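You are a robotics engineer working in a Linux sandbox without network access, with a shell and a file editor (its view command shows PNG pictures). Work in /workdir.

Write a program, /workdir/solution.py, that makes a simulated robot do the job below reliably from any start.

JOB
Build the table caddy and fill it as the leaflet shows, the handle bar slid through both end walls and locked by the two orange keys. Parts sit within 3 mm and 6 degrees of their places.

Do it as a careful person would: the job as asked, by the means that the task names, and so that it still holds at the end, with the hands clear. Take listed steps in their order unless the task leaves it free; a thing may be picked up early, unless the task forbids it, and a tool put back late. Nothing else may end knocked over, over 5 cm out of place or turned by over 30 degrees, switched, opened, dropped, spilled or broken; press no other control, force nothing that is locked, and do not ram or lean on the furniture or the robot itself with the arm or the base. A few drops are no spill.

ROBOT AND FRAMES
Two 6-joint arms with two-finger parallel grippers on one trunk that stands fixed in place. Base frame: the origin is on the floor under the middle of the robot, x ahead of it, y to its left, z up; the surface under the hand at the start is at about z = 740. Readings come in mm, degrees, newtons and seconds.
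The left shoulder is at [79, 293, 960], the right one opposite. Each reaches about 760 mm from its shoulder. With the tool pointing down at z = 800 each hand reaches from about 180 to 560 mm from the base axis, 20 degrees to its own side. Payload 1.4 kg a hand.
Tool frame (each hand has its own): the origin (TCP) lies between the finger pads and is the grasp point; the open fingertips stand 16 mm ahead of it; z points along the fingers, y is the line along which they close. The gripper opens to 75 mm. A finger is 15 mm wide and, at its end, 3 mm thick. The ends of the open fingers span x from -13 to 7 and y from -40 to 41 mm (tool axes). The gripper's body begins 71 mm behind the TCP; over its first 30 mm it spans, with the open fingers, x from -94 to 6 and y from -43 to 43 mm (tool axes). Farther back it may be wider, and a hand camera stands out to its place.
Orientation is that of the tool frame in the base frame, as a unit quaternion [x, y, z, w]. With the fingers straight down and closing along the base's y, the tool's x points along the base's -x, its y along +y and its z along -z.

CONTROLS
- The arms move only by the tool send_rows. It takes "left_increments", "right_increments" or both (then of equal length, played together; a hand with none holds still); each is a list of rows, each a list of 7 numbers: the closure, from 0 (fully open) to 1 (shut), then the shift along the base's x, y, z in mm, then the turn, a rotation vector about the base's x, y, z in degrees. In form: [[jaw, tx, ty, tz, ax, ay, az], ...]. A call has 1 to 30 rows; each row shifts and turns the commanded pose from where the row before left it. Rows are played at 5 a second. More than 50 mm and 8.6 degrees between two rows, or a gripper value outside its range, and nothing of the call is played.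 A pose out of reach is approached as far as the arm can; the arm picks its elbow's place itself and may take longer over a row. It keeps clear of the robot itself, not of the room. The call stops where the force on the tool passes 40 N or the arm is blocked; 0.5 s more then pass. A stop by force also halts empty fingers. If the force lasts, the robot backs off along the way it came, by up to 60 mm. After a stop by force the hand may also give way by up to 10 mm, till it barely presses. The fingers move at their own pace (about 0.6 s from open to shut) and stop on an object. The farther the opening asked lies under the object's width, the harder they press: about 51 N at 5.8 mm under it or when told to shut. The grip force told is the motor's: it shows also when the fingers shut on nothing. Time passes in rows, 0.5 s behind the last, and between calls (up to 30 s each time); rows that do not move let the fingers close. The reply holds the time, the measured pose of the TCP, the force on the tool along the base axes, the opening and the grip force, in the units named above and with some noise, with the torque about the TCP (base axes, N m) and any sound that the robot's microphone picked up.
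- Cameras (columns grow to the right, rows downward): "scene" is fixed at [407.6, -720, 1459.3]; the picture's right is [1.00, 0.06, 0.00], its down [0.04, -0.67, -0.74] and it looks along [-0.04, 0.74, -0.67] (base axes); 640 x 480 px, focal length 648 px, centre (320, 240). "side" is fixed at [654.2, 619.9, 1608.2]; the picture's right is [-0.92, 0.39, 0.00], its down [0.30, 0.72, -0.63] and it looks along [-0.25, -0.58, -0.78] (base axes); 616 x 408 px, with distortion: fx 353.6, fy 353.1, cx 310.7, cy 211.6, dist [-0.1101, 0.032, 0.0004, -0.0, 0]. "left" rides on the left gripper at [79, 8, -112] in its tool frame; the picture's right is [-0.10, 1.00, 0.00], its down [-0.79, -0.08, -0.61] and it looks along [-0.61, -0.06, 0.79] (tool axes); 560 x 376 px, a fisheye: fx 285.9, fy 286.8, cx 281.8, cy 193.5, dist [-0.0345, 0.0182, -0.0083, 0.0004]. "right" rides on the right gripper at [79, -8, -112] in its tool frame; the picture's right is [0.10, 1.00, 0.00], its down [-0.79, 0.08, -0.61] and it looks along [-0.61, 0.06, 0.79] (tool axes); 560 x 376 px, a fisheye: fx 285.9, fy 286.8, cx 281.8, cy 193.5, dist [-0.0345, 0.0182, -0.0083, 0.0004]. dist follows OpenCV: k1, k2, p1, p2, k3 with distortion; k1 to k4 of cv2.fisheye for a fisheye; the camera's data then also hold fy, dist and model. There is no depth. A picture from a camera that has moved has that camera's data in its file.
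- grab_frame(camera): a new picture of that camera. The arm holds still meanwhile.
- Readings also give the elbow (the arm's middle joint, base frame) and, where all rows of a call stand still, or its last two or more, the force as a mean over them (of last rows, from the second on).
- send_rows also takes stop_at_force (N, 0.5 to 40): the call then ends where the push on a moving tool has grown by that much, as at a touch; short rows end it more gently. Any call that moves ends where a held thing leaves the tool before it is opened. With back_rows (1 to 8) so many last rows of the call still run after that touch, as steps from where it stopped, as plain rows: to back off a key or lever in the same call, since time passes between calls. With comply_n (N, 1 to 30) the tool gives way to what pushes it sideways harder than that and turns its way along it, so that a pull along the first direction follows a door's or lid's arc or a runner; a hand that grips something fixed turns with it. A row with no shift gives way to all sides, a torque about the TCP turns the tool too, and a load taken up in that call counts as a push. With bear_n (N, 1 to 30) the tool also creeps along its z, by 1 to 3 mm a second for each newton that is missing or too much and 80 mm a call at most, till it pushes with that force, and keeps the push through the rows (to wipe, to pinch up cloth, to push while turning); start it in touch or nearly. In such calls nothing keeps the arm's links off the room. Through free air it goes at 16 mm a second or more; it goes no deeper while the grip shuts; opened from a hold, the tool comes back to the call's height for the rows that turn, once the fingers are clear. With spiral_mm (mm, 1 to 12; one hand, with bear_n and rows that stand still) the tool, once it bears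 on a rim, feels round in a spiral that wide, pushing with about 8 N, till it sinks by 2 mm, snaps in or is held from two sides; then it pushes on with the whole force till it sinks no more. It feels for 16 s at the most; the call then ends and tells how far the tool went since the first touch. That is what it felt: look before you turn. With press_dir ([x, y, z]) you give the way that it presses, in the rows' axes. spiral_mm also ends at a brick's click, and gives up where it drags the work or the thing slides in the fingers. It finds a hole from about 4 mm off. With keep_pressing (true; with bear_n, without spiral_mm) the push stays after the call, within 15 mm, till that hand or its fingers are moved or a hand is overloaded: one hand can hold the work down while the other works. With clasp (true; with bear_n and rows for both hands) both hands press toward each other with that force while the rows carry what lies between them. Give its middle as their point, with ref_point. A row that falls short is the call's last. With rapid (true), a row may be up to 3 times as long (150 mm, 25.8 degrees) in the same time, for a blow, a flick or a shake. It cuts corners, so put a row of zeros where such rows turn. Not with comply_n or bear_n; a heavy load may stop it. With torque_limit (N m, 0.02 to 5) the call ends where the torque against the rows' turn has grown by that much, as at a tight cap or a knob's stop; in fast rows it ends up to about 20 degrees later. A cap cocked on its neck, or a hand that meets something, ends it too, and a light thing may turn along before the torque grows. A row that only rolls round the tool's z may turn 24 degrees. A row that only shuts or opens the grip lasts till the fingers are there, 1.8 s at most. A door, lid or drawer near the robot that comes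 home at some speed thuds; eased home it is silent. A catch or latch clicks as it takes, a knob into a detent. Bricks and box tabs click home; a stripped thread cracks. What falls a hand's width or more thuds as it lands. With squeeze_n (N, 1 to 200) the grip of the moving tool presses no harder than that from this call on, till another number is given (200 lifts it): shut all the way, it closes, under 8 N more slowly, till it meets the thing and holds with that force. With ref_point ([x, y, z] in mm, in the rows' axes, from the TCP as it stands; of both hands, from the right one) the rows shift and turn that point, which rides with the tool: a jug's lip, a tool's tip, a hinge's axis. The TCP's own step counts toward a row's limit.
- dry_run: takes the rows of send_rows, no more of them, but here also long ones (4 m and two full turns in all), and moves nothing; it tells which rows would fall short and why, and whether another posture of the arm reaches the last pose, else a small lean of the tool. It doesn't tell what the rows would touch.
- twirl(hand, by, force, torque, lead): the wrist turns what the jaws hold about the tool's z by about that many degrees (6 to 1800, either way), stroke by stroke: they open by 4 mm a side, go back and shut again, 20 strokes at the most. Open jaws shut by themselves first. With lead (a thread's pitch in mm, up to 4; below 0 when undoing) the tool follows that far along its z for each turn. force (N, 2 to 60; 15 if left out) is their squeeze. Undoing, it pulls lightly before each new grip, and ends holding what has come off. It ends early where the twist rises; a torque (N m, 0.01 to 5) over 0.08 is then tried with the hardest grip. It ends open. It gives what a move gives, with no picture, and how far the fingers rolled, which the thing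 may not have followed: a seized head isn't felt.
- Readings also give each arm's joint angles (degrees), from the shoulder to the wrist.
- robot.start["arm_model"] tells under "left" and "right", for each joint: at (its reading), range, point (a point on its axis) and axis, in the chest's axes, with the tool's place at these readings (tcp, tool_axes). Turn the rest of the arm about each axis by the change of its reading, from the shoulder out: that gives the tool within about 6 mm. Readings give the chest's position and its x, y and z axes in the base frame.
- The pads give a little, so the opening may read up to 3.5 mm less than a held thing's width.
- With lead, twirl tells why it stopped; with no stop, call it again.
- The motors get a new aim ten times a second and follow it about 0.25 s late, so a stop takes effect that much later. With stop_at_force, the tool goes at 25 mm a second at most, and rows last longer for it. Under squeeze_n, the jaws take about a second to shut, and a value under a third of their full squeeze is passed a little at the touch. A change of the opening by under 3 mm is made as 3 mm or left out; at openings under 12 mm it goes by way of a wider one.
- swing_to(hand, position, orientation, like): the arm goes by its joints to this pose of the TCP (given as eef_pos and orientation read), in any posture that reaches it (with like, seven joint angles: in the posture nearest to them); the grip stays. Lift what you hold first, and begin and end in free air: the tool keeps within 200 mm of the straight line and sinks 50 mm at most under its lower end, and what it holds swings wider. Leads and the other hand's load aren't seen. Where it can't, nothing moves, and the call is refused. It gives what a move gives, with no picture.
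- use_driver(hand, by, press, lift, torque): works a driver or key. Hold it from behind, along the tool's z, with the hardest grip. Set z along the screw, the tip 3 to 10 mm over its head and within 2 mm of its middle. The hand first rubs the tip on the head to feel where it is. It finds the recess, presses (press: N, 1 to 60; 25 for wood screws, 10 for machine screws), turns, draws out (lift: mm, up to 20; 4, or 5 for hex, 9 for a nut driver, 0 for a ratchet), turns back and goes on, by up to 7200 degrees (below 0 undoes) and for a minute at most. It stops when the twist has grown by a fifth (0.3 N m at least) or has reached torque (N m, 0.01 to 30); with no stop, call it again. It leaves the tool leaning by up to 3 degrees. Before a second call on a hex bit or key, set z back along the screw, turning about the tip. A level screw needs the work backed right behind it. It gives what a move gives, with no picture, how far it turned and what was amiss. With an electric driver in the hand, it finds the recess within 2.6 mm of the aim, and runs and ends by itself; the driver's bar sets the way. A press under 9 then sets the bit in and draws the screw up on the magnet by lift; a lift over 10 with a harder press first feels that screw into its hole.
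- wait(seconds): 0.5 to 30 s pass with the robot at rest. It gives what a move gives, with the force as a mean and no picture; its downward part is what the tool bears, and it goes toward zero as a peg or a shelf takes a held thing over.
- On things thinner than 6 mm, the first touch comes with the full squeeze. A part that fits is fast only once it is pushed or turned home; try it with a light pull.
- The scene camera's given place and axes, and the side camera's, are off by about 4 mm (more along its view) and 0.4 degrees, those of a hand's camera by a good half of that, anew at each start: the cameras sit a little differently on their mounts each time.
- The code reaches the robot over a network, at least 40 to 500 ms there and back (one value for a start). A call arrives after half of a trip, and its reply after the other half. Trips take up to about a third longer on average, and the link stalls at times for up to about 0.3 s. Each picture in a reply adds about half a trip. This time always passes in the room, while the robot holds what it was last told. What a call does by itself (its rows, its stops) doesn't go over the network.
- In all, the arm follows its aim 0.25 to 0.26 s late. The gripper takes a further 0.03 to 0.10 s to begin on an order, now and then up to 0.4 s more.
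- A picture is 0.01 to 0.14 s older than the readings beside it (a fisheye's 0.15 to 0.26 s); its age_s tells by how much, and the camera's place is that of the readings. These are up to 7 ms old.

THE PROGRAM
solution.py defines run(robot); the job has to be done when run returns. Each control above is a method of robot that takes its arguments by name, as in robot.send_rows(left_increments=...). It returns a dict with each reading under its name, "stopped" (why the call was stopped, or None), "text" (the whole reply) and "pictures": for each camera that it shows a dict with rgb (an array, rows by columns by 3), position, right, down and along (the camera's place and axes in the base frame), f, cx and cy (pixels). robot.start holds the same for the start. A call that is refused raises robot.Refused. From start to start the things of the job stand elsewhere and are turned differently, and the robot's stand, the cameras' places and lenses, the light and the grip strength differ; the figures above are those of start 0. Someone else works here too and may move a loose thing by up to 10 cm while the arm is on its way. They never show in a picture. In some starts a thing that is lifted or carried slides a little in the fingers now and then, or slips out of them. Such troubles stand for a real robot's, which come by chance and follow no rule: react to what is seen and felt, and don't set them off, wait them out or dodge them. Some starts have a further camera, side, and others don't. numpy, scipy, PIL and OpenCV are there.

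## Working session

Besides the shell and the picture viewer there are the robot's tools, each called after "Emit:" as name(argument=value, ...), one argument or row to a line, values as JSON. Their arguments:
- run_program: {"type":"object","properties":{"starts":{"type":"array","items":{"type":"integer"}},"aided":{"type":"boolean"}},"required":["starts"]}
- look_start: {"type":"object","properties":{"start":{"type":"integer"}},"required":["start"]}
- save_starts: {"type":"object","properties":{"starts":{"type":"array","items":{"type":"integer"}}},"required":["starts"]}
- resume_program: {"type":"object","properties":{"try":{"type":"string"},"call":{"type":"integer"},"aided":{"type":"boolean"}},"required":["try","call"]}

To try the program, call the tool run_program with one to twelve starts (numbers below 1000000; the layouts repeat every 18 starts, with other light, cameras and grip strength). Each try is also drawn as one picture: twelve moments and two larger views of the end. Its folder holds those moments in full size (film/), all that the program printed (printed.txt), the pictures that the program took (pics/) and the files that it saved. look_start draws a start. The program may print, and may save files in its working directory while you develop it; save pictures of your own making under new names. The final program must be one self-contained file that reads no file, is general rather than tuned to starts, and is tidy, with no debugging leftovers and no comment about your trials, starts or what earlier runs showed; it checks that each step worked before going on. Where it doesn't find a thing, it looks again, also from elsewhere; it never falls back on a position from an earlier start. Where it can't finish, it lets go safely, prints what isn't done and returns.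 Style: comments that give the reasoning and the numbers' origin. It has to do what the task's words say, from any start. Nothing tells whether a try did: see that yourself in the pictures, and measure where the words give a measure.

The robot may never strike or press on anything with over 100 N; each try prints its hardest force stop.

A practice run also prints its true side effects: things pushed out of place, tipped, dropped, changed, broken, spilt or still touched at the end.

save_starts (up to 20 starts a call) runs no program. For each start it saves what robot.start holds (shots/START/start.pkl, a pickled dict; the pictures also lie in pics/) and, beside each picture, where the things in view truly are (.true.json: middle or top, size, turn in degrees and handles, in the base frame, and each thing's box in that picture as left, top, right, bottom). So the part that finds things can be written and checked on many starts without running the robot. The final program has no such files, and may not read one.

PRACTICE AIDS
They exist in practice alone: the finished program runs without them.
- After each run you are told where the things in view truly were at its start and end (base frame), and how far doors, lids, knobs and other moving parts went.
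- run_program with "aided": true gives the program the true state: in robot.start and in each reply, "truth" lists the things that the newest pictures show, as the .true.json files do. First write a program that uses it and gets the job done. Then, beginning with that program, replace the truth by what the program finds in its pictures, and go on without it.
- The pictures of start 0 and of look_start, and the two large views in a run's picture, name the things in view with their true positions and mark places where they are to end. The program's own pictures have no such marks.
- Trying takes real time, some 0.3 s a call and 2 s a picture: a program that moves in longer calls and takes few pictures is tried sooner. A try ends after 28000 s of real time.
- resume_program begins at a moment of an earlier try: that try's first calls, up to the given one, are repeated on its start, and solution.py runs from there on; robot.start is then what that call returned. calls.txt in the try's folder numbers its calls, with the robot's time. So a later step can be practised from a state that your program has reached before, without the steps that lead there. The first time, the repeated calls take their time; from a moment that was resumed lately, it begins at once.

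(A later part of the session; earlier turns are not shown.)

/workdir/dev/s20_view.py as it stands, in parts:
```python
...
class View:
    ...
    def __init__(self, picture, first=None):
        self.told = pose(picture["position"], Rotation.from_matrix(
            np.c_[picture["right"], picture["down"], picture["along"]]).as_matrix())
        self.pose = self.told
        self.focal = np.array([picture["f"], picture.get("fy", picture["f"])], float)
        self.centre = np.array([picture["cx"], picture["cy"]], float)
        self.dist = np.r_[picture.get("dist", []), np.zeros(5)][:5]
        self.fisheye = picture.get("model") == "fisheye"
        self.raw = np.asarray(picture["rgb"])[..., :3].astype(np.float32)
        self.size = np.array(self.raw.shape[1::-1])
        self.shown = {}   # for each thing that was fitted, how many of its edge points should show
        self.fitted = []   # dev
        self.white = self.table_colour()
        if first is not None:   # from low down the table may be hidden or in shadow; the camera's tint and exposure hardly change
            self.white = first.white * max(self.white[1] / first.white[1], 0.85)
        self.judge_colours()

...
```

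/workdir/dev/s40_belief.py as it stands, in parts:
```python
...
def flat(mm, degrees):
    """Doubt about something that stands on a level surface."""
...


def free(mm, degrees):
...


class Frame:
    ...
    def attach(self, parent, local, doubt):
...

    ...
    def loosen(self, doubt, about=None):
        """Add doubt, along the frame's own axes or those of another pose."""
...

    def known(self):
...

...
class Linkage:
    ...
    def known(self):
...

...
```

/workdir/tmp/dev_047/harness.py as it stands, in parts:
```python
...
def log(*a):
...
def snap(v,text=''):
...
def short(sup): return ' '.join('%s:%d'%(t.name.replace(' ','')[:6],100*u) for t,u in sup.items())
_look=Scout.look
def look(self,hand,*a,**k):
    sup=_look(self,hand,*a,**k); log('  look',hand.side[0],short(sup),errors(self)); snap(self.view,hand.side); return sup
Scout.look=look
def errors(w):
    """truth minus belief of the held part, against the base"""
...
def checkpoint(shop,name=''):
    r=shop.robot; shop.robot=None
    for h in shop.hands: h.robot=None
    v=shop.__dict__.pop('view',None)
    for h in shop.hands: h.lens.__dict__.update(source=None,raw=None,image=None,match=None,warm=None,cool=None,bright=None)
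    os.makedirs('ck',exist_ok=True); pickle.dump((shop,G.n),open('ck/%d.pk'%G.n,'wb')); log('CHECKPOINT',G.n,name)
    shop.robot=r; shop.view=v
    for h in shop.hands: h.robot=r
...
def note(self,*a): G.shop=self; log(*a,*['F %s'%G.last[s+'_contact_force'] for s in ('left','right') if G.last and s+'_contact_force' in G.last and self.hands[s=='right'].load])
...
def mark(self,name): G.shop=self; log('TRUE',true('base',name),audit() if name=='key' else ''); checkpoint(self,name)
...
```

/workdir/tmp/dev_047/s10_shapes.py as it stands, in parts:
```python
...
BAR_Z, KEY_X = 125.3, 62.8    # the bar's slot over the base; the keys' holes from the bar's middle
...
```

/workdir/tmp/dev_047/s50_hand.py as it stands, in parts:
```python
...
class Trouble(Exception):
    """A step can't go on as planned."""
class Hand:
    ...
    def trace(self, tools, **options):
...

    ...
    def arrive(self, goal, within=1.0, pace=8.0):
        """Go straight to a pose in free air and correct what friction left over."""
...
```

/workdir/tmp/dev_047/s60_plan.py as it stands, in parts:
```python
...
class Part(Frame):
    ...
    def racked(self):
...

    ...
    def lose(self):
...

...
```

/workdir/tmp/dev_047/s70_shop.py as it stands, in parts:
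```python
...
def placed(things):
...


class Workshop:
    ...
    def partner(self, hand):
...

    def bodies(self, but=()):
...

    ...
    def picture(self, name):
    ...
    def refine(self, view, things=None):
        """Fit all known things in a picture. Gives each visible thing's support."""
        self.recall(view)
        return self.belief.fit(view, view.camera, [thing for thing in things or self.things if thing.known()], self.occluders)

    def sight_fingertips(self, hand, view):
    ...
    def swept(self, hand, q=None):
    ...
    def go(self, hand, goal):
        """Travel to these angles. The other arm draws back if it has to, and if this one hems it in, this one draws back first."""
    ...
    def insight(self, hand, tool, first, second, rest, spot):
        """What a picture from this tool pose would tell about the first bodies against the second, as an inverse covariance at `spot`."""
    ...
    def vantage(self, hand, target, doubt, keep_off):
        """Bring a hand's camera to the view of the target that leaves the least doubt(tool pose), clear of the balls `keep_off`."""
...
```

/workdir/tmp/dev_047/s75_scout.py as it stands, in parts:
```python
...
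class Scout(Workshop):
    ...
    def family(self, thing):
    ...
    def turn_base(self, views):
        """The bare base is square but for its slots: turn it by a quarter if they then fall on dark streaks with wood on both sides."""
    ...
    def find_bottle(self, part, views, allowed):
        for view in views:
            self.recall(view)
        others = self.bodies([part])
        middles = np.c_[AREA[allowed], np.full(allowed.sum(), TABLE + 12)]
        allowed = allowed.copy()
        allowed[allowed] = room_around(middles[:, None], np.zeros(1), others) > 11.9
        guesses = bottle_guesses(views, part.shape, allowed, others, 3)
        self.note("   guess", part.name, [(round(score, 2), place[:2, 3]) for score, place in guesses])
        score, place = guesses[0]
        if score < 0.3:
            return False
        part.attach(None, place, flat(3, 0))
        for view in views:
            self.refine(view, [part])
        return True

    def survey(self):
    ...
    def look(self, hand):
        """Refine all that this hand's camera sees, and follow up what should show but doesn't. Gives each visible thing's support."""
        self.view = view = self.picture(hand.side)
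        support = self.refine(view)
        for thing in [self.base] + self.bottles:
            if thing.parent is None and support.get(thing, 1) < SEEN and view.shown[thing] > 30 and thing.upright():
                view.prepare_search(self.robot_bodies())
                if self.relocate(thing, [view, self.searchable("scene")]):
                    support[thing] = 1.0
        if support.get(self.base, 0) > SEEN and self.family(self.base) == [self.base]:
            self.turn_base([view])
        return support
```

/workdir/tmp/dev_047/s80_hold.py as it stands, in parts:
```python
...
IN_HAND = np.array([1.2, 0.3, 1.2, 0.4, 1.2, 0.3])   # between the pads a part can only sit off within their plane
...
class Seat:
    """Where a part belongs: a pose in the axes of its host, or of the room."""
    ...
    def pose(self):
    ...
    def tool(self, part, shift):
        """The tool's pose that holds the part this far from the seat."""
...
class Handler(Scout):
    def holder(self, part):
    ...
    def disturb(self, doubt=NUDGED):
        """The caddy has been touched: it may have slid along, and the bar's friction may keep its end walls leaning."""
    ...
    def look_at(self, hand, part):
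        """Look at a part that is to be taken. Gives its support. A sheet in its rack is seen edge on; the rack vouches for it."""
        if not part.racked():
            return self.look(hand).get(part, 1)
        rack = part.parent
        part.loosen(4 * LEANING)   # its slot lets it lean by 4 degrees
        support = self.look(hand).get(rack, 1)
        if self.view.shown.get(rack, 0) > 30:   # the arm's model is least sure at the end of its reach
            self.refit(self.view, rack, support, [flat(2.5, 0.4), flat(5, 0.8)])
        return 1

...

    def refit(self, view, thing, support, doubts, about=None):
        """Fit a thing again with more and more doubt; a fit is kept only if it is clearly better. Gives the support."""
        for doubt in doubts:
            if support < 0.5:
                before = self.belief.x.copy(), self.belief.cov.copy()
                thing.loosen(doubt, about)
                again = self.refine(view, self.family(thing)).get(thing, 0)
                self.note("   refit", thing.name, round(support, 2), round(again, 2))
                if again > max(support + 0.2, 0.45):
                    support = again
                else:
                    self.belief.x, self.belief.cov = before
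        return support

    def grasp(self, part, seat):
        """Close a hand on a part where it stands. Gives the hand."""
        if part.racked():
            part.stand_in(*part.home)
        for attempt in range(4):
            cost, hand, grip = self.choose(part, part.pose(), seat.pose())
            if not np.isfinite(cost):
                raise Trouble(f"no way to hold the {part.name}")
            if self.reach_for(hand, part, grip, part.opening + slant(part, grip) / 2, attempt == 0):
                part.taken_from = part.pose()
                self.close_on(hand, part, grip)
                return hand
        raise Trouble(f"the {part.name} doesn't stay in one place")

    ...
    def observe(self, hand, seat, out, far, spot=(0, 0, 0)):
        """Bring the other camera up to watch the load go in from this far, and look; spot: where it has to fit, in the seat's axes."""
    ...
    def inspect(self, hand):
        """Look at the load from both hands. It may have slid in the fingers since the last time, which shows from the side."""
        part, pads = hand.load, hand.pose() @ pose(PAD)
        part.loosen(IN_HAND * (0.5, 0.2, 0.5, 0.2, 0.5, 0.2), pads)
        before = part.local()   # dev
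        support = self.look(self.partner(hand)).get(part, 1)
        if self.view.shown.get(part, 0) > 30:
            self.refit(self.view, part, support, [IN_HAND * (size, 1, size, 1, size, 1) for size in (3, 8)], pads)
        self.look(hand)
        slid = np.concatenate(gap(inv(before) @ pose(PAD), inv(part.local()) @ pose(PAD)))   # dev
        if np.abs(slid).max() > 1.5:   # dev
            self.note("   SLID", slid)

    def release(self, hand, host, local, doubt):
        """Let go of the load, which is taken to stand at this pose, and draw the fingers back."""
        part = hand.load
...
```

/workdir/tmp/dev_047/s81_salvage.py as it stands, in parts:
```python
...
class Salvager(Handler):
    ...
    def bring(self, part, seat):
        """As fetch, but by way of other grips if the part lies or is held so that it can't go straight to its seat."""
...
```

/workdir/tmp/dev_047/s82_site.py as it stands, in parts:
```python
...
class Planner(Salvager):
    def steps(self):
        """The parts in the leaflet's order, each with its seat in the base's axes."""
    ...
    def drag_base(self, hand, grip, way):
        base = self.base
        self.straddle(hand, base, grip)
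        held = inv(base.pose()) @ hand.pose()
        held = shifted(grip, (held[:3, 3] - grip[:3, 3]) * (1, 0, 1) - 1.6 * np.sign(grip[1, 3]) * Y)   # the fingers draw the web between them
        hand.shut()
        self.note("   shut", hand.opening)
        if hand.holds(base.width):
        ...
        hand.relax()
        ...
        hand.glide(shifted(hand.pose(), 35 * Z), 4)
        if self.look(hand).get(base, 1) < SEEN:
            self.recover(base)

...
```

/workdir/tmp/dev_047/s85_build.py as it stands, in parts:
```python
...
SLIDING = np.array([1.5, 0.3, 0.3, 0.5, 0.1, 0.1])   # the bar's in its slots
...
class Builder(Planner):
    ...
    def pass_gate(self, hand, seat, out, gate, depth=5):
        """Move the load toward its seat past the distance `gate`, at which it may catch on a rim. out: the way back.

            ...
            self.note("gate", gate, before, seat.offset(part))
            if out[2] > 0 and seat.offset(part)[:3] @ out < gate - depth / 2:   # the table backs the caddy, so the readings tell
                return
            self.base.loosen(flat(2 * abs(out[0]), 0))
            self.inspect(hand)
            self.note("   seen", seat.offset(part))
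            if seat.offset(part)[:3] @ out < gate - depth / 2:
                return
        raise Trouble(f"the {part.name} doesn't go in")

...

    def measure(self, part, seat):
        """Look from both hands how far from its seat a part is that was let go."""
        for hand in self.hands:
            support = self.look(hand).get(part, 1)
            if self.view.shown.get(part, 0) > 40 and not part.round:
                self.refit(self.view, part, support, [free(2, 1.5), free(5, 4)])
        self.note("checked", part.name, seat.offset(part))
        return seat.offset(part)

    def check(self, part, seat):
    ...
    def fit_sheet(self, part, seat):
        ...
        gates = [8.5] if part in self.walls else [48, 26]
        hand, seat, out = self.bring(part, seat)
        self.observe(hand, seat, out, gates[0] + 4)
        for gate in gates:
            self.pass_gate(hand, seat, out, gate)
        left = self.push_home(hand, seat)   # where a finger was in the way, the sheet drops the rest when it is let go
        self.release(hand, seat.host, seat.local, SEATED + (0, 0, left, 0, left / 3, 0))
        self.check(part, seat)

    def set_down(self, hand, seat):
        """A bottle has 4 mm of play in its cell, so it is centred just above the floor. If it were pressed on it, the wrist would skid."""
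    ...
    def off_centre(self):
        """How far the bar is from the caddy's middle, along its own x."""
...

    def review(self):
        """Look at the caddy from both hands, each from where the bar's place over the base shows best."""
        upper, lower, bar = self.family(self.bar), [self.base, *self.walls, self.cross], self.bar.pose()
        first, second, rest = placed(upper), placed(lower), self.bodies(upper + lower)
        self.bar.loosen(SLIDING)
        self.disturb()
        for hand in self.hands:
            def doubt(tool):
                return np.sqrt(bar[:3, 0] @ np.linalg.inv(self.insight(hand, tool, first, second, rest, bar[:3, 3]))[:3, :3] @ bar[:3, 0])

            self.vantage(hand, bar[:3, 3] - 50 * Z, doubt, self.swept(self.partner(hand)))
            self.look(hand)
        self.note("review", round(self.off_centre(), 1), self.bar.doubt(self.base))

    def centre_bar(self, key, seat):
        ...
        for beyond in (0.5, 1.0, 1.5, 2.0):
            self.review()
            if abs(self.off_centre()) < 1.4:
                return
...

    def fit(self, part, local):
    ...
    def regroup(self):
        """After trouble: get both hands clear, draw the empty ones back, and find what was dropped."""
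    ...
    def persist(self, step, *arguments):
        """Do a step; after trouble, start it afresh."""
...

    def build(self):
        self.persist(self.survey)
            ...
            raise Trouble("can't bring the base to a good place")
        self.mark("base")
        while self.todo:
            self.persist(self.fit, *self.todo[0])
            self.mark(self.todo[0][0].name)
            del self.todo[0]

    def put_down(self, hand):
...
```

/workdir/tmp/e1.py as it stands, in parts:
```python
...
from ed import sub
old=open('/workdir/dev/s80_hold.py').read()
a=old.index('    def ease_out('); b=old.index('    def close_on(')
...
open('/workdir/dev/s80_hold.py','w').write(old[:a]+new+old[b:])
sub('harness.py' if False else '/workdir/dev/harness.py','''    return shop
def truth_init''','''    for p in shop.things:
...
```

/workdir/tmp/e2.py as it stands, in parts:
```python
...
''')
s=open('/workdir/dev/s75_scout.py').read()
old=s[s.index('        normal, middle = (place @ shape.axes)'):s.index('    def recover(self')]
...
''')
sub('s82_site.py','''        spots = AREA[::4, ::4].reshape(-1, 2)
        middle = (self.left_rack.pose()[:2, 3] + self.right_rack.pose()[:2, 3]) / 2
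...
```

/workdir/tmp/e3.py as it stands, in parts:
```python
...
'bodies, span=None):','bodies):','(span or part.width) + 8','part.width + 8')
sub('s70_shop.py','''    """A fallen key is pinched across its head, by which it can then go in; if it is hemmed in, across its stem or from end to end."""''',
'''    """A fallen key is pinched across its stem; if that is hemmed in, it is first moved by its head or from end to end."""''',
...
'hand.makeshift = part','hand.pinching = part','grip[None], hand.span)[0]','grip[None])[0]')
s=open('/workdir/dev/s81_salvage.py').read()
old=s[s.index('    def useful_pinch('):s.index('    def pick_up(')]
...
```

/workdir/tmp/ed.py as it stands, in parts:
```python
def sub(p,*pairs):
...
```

```bash
cd /workdir; export OMP_NUM_THREADS=1; python - <<'E'
import sys; sys.path.insert(0,'tmp')
from ed import sub
sub('s20_view.py','''        self.shown = {}   # for each thing that was fitted, how many of its edge points should show
''','''        self.shown, self.support = {}, {}   # for each thing that was fitted: how many of its edge points should show, and the share found
''')
sub('s70_shop.py','''        return self.belief.fit(view, view.camera, [thing for thing in things or self.things if thing.known()], self.occluders)
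''','''        support = self.belief.fit(view, view.camera, [thing for thing in things or self.things if thing.known()], self.occluders)
        view.support.update(support)
        return support
''')
sub('s75_scout.py','''        score, place = guesses[0]
        if score < 0.3:
            return False
        part.attach(None, place, flat(3, 0))
        for view in views:
            self.refine(view, [part])
        return True
''','''        for place in [place for score, place in guesses if score > 0.3]:
            before = self.belief.x.copy(), self.belief.cov.copy(), part.parent, part.anchor
            part.attach(None, place, flat(3, 0))
            supports = [self.refine(view, [part]).get(part, 0) for view in views]
            self.note("      borne out", np.round(supports, 2))
            if max(supports) > 0.5:   # a shadow may pass for the black bottle, but has no such outline
                return True
            self.belief.x, self.belief.cov, part.parent, part.anchor = before
        return False
''','''and follow up what should show but doesn't. Gives each visible thing's support."""
        self.view = view = self.picture(hand.side)
        support = self.refine(view)
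''','''and follow up what should show but doesn't. Gives the view."""
        view = self.picture(hand.side)
        support = self.refine(view)
''','''            self.turn_base([view])
        return support''','''            self.turn_base([view])
        view.support = support
        return view''')
sub('s80_hold.py','''            return self.look(hand).get(part, 1)
''','''            return self.look(hand).support.get(part, 1)
''','''        support = self.look(hand).get(rack, 1)
        if self.view.shown.get(rack, 0) > 30:   # the arm's model is least sure at the end of its reach
            self.refit(self.view, rack, support, [flat(2.5, 0.4), flat(5, 0.8)])
''','''        self.refit([self.look(hand)], rack, [flat(2.5, 0.4), flat(5, 0.8)])   # the arm's model is least sure at the end of its reach
''','''    def refit(self, view, thing, support, doubts, about=None):
        """Fit a thing again with more and more doubt; a fit is kept only if it is clearly better. Gives the support."""
        for doubt in doubts:
            if support < 0.5:
                before = self.belief.x.copy(), self.belief.cov.copy()
                thing.loosen(doubt, about)
                again = self.refine(view, self.family(thing)).get(thing, 0)
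                self.note("   refit", thing.name, round(support, 2), round(again, 2))
                if again > max(support + 0.2, 0.45):
                    support = again
                else:
                    self.belief.x, self.belief.cov = before
        return support
''','''    def refit(self, views, thing, doubts, about=None):
        """Fit a thing again with more and more doubt; a fit is kept only if these fresh pictures bear it out clearly better.

        Gives its support in each of them that should show enough of it."""
        views = [view for view in views if thing in view.support and view.shown[thing] > 20]
        supports = [view.support[thing] for view in views]
        for doubt in doubts:
            if sum(supports) + 0.2 < 0.95 * len(views):
                before = self.belief.x.copy(), self.belief.cov.copy()
                thing.loosen(doubt, about)
                again = [self.refine(view, self.family(thing)).get(thing, 0) for view in views]
                if sum(again) > max(sum(supports) + 0.2, 0.45 * len(views)):
                    self.note("   REFIT", thing.name, np.round(supports, 2), np.round(again, 2))
                    supports = again
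                else:
                    self.belief.x, self.belief.cov = before
        return supports or [1]
''','''            if part.racked():
                part.lose()
''','''            if part.racked() or (part.round and self.holder(part) is None):
                part.lose()
''','''        support = self.look(self.partner(hand)).get(part, 1)
        if self.view.shown.get(part, 0) > 30:
            self.refit(self.view, part, support, [IN_HAND * (size, 1, size, 1, size, 1) for size in (3, 8)], pads)
        self.look(hand)
''','''        views = [self.look(self.partner(hand)), self.look(hand)]
        supports = self.refit(views, part, [IN_HAND * (size, 1, size, 1, size, 1) for size in (3, 8)], pads)
''','''            self.note("   SLID", slid)
''','''            self.note("   SLID", slid)
        if np.mean(supports) < SEEN:
            raise Trouble(f"can't see how the {part.name} sits in the fingers")
''')
sub('s81_salvage.py','''        support = self.look(hand).get(part, 1)
        self.refit(self.view, part, support, [free(2, 8), free(3, 25)], pads)
''','''        self.refit([self.look(hand)], part, [free(2, 8), free(3, 25)], pads)
''')
sub('s82_site.py','if self.look(hand).get(base, 1) < SEEN:','if self.look(hand).support.get(base, 1) < SEEN:')
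sub('s85_build.py','''            if out[2] > 0 and seat.offset(part)[:3] @ out < gate - depth / 2:   # the table backs the caddy, so the readings tell
                return
            self.base.loosen(flat(2 * abs(out[0]), 0))
            self.inspect(hand)
            self.note("   seen", seat.offset(part))
            if seat.offset(part)[:3] @ out < gate - depth / 2:
                return
''','''            # The table backs the caddy, so the readings tell for a sheet. The bar may push the caddy along, and a bottle may swing aside.
            if out[2] == 0 or part.round or seat.offset(part)[2] > gate - depth / 2:
                self.base.loosen(flat(2 * abs(out[0]), 0))
                self.inspect(hand)
                self.note("   seen", seat.offset(part))
            offset = seat.offset(part)[:3]
            if offset @ out < gate - depth / 2 and np.linalg.norm(np.cross(offset, out)) < 5:
                return
''','''    def measure(self, part, seat):
        """Look from both hands how far from its seat a part is that was let go."""
        for hand in self.hands:
            support = self.look(hand).get(part, 1)
            if self.view.shown.get(part, 0) > 40 and not part.round:
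                self.refit(self.view, part, support, [free(2, 1.5), free(5, 4)])
        self.note("checked", part.name, seat.offset(part))
        return seat.offset(part)
''','''    def stands(self, part, views):
        """Whether these fresh pictures show a part that was let go, at or near where it was left."""
        return max(self.refit(views, part, [flat(3, 0), flat(7, 0)] if part.round else [free(2, 1.5), free(5, 4)])) > SEEN

    def measure(self, part, seat):
        """Look from both hands how far from its seat a part is that was let go."""
        if not self.stands(part, [self.look(hand) for hand in self.hands]):
            part.lose()
            raise Trouble(f"the {part.name} isn't where it was put")
        self.note("checked", part.name, seat.offset(part))
        return seat.offset(part)
''','''        hand, seat, out = self.bring(part, seat)
        self.observe(hand, seat, out, 52)
        self.pass_gate(hand, seat, out, 48)
        hand.arrive(seat.tool(part, 7 * Z))
        self.inspect(hand)
        self.set_down(hand, seat)
        for good''','''        if part.parent is not self.base:
            hand, seat, out = self.bring(part, seat)
            self.observe(hand, seat, out, 52)
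            self.pass_gate(hand, seat, out, 48)
            hand.arrive(seat.tool(part, 7 * Z))
            self.inspect(hand)
            self.set_down(hand, seat)
        for good''','''    def review(self):
        """Look at the caddy from both hands, each from where the bar's place over the base shows best."""
        upper, lower, bar = self.family(self.bar), [self.base, *self.walls, self.cross], self.bar.pose()
        first, second, rest = placed(upper), placed(lower), self.bodies(upper + lower)
        self.bar.loosen(SLIDING)
        self.disturb()
        for hand in self.hands:
            def doubt(tool):
                return np.sqrt(bar[:3, 0] @ np.linalg.inv(self.insight(hand, tool, first, second, rest, bar[:3, 3]))[:3, :3] @ bar[:3, 0])

            self.vantage(hand, bar[:3, 3] - 50 * Z, doubt, self.swept(self.partner(hand)))
            self.look(hand)
        self.note("review", round(self.off_centre(), 1), self.bar.doubt(self.base))
''','''    def review(self, parts, height):
        """Look at the caddy from both hands, each from where the parts' places over the base show best at this height."""
        lower, top = [self.base, *self.walls, self.cross], put(self.base.pose(), height * Z)[2]
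        groups = [(placed(self.family(part)), placed(lower), self.bodies(self.family(part) + lower), np.r_[part.pose()[:2, 3], top]) for part in parts]
        self.disturb()
        for hand in self.hands:
            def doubt(tool):
                return max(np.sqrt(np.trace(np.linalg.inv(self.insight(hand, tool, *group))[:2, :2])) for group in groups)

            self.vantage(hand, put(self.base.pose(), 75 * Z), doubt, self.swept(self.partner(hand)))
        return [self.look(hand) for hand in self.hands]

    def review_bottles(self):
        """The bottles stand loose, and the end walls will hem them in. One that was nudged since it was placed is done again."""
        seats = [(part, local) for part, local in self.steps() if part.round and part.parent is self.base]
        for part, _ in seats:
            part.loosen(flat(0.8, 0))
        views = self.review([part for part, _ in seats], 75)
        for part, local in seats:
            if not self.stands(part, views):
                part.lose()
            self.note("review", part.name, part.known() and Seat(self.base, local).offset(part)[:2])
            if not part.known() or np.linalg.norm(Seat(self.base, local).offset(part)[:2]) > 2.2:
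                self.todo.insert(0, (part, local))
        if not all(part.known() for part in self.bottles):
            self.regroup()
''','''            self.review()
''','''            self.bar.loosen(SLIDING)
            self.review([self.bar], BAR_Z)
            self.note("review", round(self.off_centre(), 1), self.bar.doubt(self.base))
''','''        self.mark("base")
        while self.todo:
            self.persist(self.fit, *self.todo[0])
            self.mark(self.todo[0][0].name)
            del self.todo[0]
''','''        self.mark("base")
        self.fit_up_to(self.ends[0])
        self.persist(self.review_bottles)
        self.fit_up_to(None)
''','''    def build(self):''','''    def fit_up_to(self, last):
        while self.todo and self.todo[0][0] is not last:
            self.persist(self.fit, *self.todo[0])
            self.mark(self.todo[0][0].name)
            del self.todo[0]

    def build(self):''')
sub('harness.py','''    sup=_look(self,hand,*a,**k); log('  look',hand.side[0],short(sup),errors(self)); snap(self.view,hand.side); return sup''',
'''    v=_look(self,hand,*a,**k); log('  look',hand.side[0],short(v.support),errors(self)); snap(v,hand.side); return v''',
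"    v=shop.__dict__.pop('view',None)\n","    shop.__dict__.pop('view',None)\n","shop.robot=r; shop.view=v","shop.robot=r")
E
grep -n "self.view\|\.look(" dev/s*.py; cat tmp/fake.py | head -80
```

```text
dev/s70_shop.py:182:        options = self.viewpoints(hand, target, bodies, keep_off)
dev/s80_hold.py:90:            return self.look(hand).support.get(part, 1)
dev/s80_hold.py:93:        self.refit([self.look(hand)], rack, [flat(2.5, 0.4), flat(5, 0.8)])   # the arm's model is least sure at the end of its reach
dev/s80_hold.py:194:            self.look(hand)
dev/s80_hold.py:250:        views = [self.look(self.partner(hand)), self.look(hand)]
dev/s81_salvage.py:60:        self.refit([self.look(hand)], part, [free(2, 8), free(3, 25)], pads)
dev/s81_salvage.py:96:        self.look(taker)
dev/s81_salvage.py:140:        self.look(hand)
dev/s82_site.py:154:        self.look(hand)
dev/s82_site.py:174:        if self.look(hand).support.get(base, 1) < SEEN:
dev/s85_build.py:70:        if not self.stands(part, [self.look(hand) for hand in self.hands]):
dev/s85_build.py:137:            self.look(hand)
dev/s85_build.py:203:        return [self.look(hand) for hand in self.hands]
"""kinematic stand-in: runs all planning for a layout without pictures. python tmp/fake.py [-v] starts"""
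import sys; sys.path[:0]=['/workdir/dev','/workdir/tmp']
import harness as H
from harness import *
import s50_hand, s60_plan
VERB='-v' in sys.argv
class R:
    class Refused(Exception): pass
class S: rows=0; w=None; step=''; out=[]
def say(*a): S.out.append(' '.join(str(x) for x in a)); (print(S.step,*a,flush=True) if VERB else 0)
def setq(h,q): h.q=np.array(q); h.arm.read(h.q); h.aim=h.chain.place(h.q)[0]
def follow(self,path,rest=1,pressed=False,**k):
    w=S.w; path=np.array(path); S.rows+=len(path)+4
    fine=np.vstack([np.linspace(a,b,3,endpoint=False) for a,b in zip(np.vstack([self.q,path]),path)]+[path[-1:]])
    near=[t for t in w.things if t.known() and t is not self.load and t is not getattr(S,'target',None)]
    c,r=self.balls(fine,hand_balls(self.opening))
    for t in near:
        g=room_around(c[:,:-1],r[:-1],placed([t]),-np.inf).min()
        if g<0.3 and not (pressed and g>-3.5): say('TOUCH',S.step,self.side,t.name,round(g,1),sys._getframe(2).f_code.co_name,sys._getframe(3).f_code.co_name)
    setq(self,path[-1]); return True
def send(self,aims,**k):
    S.rows+=len(aims)+3
    self.opening=((S.width or S.target.width)-1 if self.closure==1 else WIDE*(1-self.closure)) if self.load is None else self.opening; return True
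Hand.follow=follow; Hand.send=send
class V: shown={}
def look(self,hand): self.view=V; S.rows+=8; return {}
Scout.look=look
_rf=Handler.reach_for
def reach_for(self,hand,part,grip,*a):
    S.target=part; S.width=sys._getframe(1).f_locals['web'].width if sys._getframe(1).f_code.co_name=='pick_up' else None; return _rf(self,hand,part,grip,*a)
_co=Handler.close_on
def close_on(self,hand,part,grip): S.width=None; return _co(self,hand,part,grip)
Handler.close_on=close_on
Handler.reach_for=reach_for
_st=Handler.straddle
def straddle(self,hand,part,grip): _st(self,hand,part,grip); setq(hand,hand.solve(part.pose()@pose(-1.5*np.sign(part.shape.axes[:3,2]@-grip[:3,2])*part.shape.axes[:3,2])@grip))
Handler.straddle=straddle
_wa=Workshop.watch
def watch(self,worker,tools,spot,out,targets):
    _wa(self,worker,tools,spot,out,targets); h=self.partner(worker)
    d=np.linalg.norm(h.camera.pose()[:3,3]-spot); S.views.append('%d%s'%(d,'R' if np.abs(h.q-REST).max()<1 else ''))
Workshop.watch=watch
def note(self,*a):
    if a[0] in('TROUBLE','move base'): say(S.step,*(a if a[0]=='TROUBLE' else (a[0],a[1],np.round(a[4]),round(a[5]))))
    elif VERB and not str(a[0]).startswith('   '): print('     ',*a)
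Workshop.note=note
def mark(self,name): S.step='after '+name
Workshop.mark=mark
def make(s,noise=0):
    r=R(); r.start=pickle.load(open('/workdir/shots/%d/start.pkl'%(s%18),'rb')); w=Builder(r); S.w=w; S.rows=0; S.out=[]; S.views=[]; S.step=''
    w.belief.rng=w.rng=np.random.default_rng(s)
    if s>=18:
        for h in w.hands:
            w.belief.x[h.arm.offsets]=w.rng.normal(0,2.5,6); w.belief.x[h.arm.root.slot]=w.rng.normal(0,1,6)*free(7,.5)
    def survey():
        truth_init(w,s); w.front=195+SH[s%18][0]
        for h in w.hands: setq(h,LOOKOUTS[h.side][-1])
    w.survey=survey
    return w
if __name__=='__main__':
  for s in [int(a) for a in sys.argv[1:] if a[0]!='-']:
    w=make(s); t0=time.time()
    try: w.build(); w.withdraw(); res='ok'
    except Trouble as e: res='FAILED %s %s'%(S.step,e)
    print('start',s,res,'cpu %.0f robot %.0f'%(time.time()-t0,S.rows/5),'views',' '.join(S.views),flush=True)
    for o in dict.fromkeys(S.out): print('    ',o[:150],flush=True)
```

```bash
cd /workdir; ls dev tmp | head -150; wc -l dev/*.py; cat tmp/fake.py
```

```text
dev:
__pycache__
basic.py
cam.py
harness.py
header.txt
kin.py
s00_math.py
s10_shapes.py
s20_view.py
s25_find.py
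s30_chain.py
s40_belief.py
s50_hand.py
s60_plan.py
s70_shop.py
s75_scout.py
s80_hold.py
s81_salvage.py
s82_site.py
s85_build.py
tools.py

tmp:
__pycache__
a.png
b.png
bd.out
bd.pk
bd.py
bd2.py
bd3.py
bd4.py
bd5.py
body.py
bp.py
build.py
c6.py
cal.pk
cal1.py
cal2.py
cal3.py
ctl.py
dbg.py
dev_028
dev_032
dev_035
dev_038
dev_046
dev_047
drops.py
dry.py
e1.py
e2.py
e3.py
e4.py
ed.py
ek.py
ek2.py
ek3.py
f1.py
f1.txt
f2.py
f2.txt
fake.py
far.py
fd.py
fd2.py
fd3.py
fd4.py
fd5.py
fd6.py
final.py
final_037.py
fing.pk
fing.py
fing2.py
fk2.py
fk3.py
fk3a.txt
fk3b.txt
fk4.py
fk_0.pk
fk_1.pk
fk_10.pk
fk_12.pk
fk_13.pk
fk_3.pk
fk_4.pk
fk_6.pk
fk_7.pk
fk_9.pk
fl.py
fr.py
full.py
full_old.py
fv.py
g1.py
gates.py
geo.pkl
geo.py
j045.txt
j046.txt
j047.txt
judge.py
lay.py
leaf.py
m.png
m.py
m1.png
mem.py
mont.py
mv.py
mv2.py
mv3.pk
mv3.py
mv4.py
o.png
o1
o1.txt
o2
o2.txt
pk.py
pl.py
pp.py
pp2.py
pp3.py
pp4.py
pv.py
pv2.py
q.py
res.py
s85_old.py
scenes0.png
scenes1.png
sd.py
sd2.py
sd3.py
sd42.pk
sd52.pk
st.py
st2.py
sum.py
sv.py
sv2.py
t028.txt
t037.txt
t1.py
t2.py
truth.py
    39 dev/basic.py
    31 dev/cam.py
   143 dev/harness.py
    41 dev/kin.py
   103 dev/s00_math.py
   256 dev/s10_shapes.py
   245 dev/s20_view.py
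   158 dev/s25_find.py
    91 dev/s30_chain.py
   224 dev/s40_belief.py
   150 dev/s50_hand.py
   239 dev/s60_plan.py
   212 dev/s70_shop.py
   209 dev/s75_scout.py
   267 dev/s80_hold.py
   156 dev/s81_salvage.py
   197 dev/s82_site.py
   322 dev/s85_build.py
    31 dev/tools.py
  3114 total
"""kinematic stand-in: runs all planning for a layout without pictures. python tmp/fake.py [-v] starts"""
import sys; sys.path[:0]=['/workdir/dev','/workdir/tmp']
import harness as H
from harness import *
import s50_hand, s60_plan
VERB='-v' in sys.argv
class R:
    class Refused(Exception): pass
class S: rows=0; w=None; step=''; out=[]
def say(*a): S.out.append(' '.join(str(x) for x in a)); (print(S.step,*a,flush=True) if VERB else 0)
def setq(h,q): h.q=np.array(q); h.arm.read(h.q); h.aim=h.chain.place(h.q)[0]
def follow(self,path,rest=1,pressed=False,**k):
    w=S.w; path=np.array(path); S.rows+=len(path)+4
    fine=np.vstack([np.linspace(a,b,3,endpoint=False) for a,b in zip(np.vstack([self.q,path]),path)]+[path[-1:]])
    near=[t for t in w.things if t.known() and t is not self.load and t is not getattr(S,'target',None)]
    c,r=self.balls(fine,hand_balls(self.opening))
    for t in near:
        g=room_around(c[:,:-1],r[:-1],placed([t]),-np.inf).min()
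        if g<0.3 and not (pressed and g>-3.5): say('TOUCH',S.step,self.side,t.name,round(g,1),sys._getframe(2).f_code.co_name,sys._getframe(3).f_code.co_name)
    setq(self,path[-1]); return True
def send(self,aims,**k):
    S.rows+=len(aims)+3
    self.opening=((S.width or S.target.width)-1 if self.closure==1 else WIDE*(1-self.closure)) if self.load is None else self.opening; return True
Hand.follow=follow; Hand.send=send
class V: shown={}
def look(self,hand): self.view=V; S.rows+=8; return {}
Scout.look=look
_rf=Handler.reach_for
def reach_for(self,hand,part,grip,*a):
    S.target=part; S.width=sys._getframe(1).f_locals['web'].width if sys._getframe(1).f_code.co_name=='pick_up' else None; return _rf(self,hand,part,grip,*a)
_co=Handler.close_on
def close_on(self,hand,part,grip): S.width=None; return _co(self,hand,part,grip)
Handler.close_on=close_on
Handler.reach_for=reach_for
_st=Handler.straddle
def straddle(self,hand,part,grip): _st(self,hand,part,grip); setq(hand,hand.solve(part.pose()@pose(-1.5*np.sign(part.shape.axes[:3,2]@-grip[:3,2])*part.shape.axes[:3,2])@grip))
Handler.straddle=straddle
_wa=Workshop.watch
def watch(self,worker,tools,spot,out,targets):
    _wa(self,worker,tools,spot,out,targets); h=self.partner(worker)
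    d=np.linalg.norm(h.camera.pose()[:3,3]-spot); S.views.append('%d%s'%(d,'R' if np.abs(h.q-REST).max()<1 else ''))
Workshop.watch=watch
def note(self,*a):
    if a[0] in('TROUBLE','move base'): say(S.step,*(a if a[0]=='TROUBLE' else (a[0],a[1],np.round(a[4]),round(a[5]))))
    elif VERB and not str(a[0]).startswith('   '): print('     ',*a)
Workshop.note=note
def mark(self,name): S.step='after '+name
Workshop.mark=mark
def make(s,noise=0):
    r=R(); r.start=pickle.load(open('/workdir/shots/%d/start.pkl'%(s%18),'rb')); w=Builder(r); S.w=w; S.rows=0; S.out=[]; S.views=[]; S.step=''
    w.belief.rng=w.rng=np.random.default_rng(s)
    if s>=18:
        for h in w.hands:
            w.belief.x[h.arm.offsets]=w.rng.normal(0,2.5,6); w.belief.x[h.arm.root.slot]=w.rng.normal(0,1,6)*free(7,.5)
    def survey():
        truth_init(w,s); w.front=195+SH[s%18][0]
        for h in w.hands: setq(h,LOOKOUTS[h.side][-1])
    w.survey=survey
    return w
if __name__=='__main__':
  for s in [int(a) for a in sys.argv[1:] if a[0]!='-']:
    w=make(s); t0=time.time()
    try: w.build(); w.withdraw(); res='ok'
    except Trouble as e: res='FAILED %s %s'%(S.step,e)
    print('start',s,res,'cpu %.0f robot %.0f'%(time.time()-t0,S.rows/5),'views',' '.join(S.views),flush=True)
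    for o in dict.fromkeys(S.out): print('    ',o[:150],flush=True)
```

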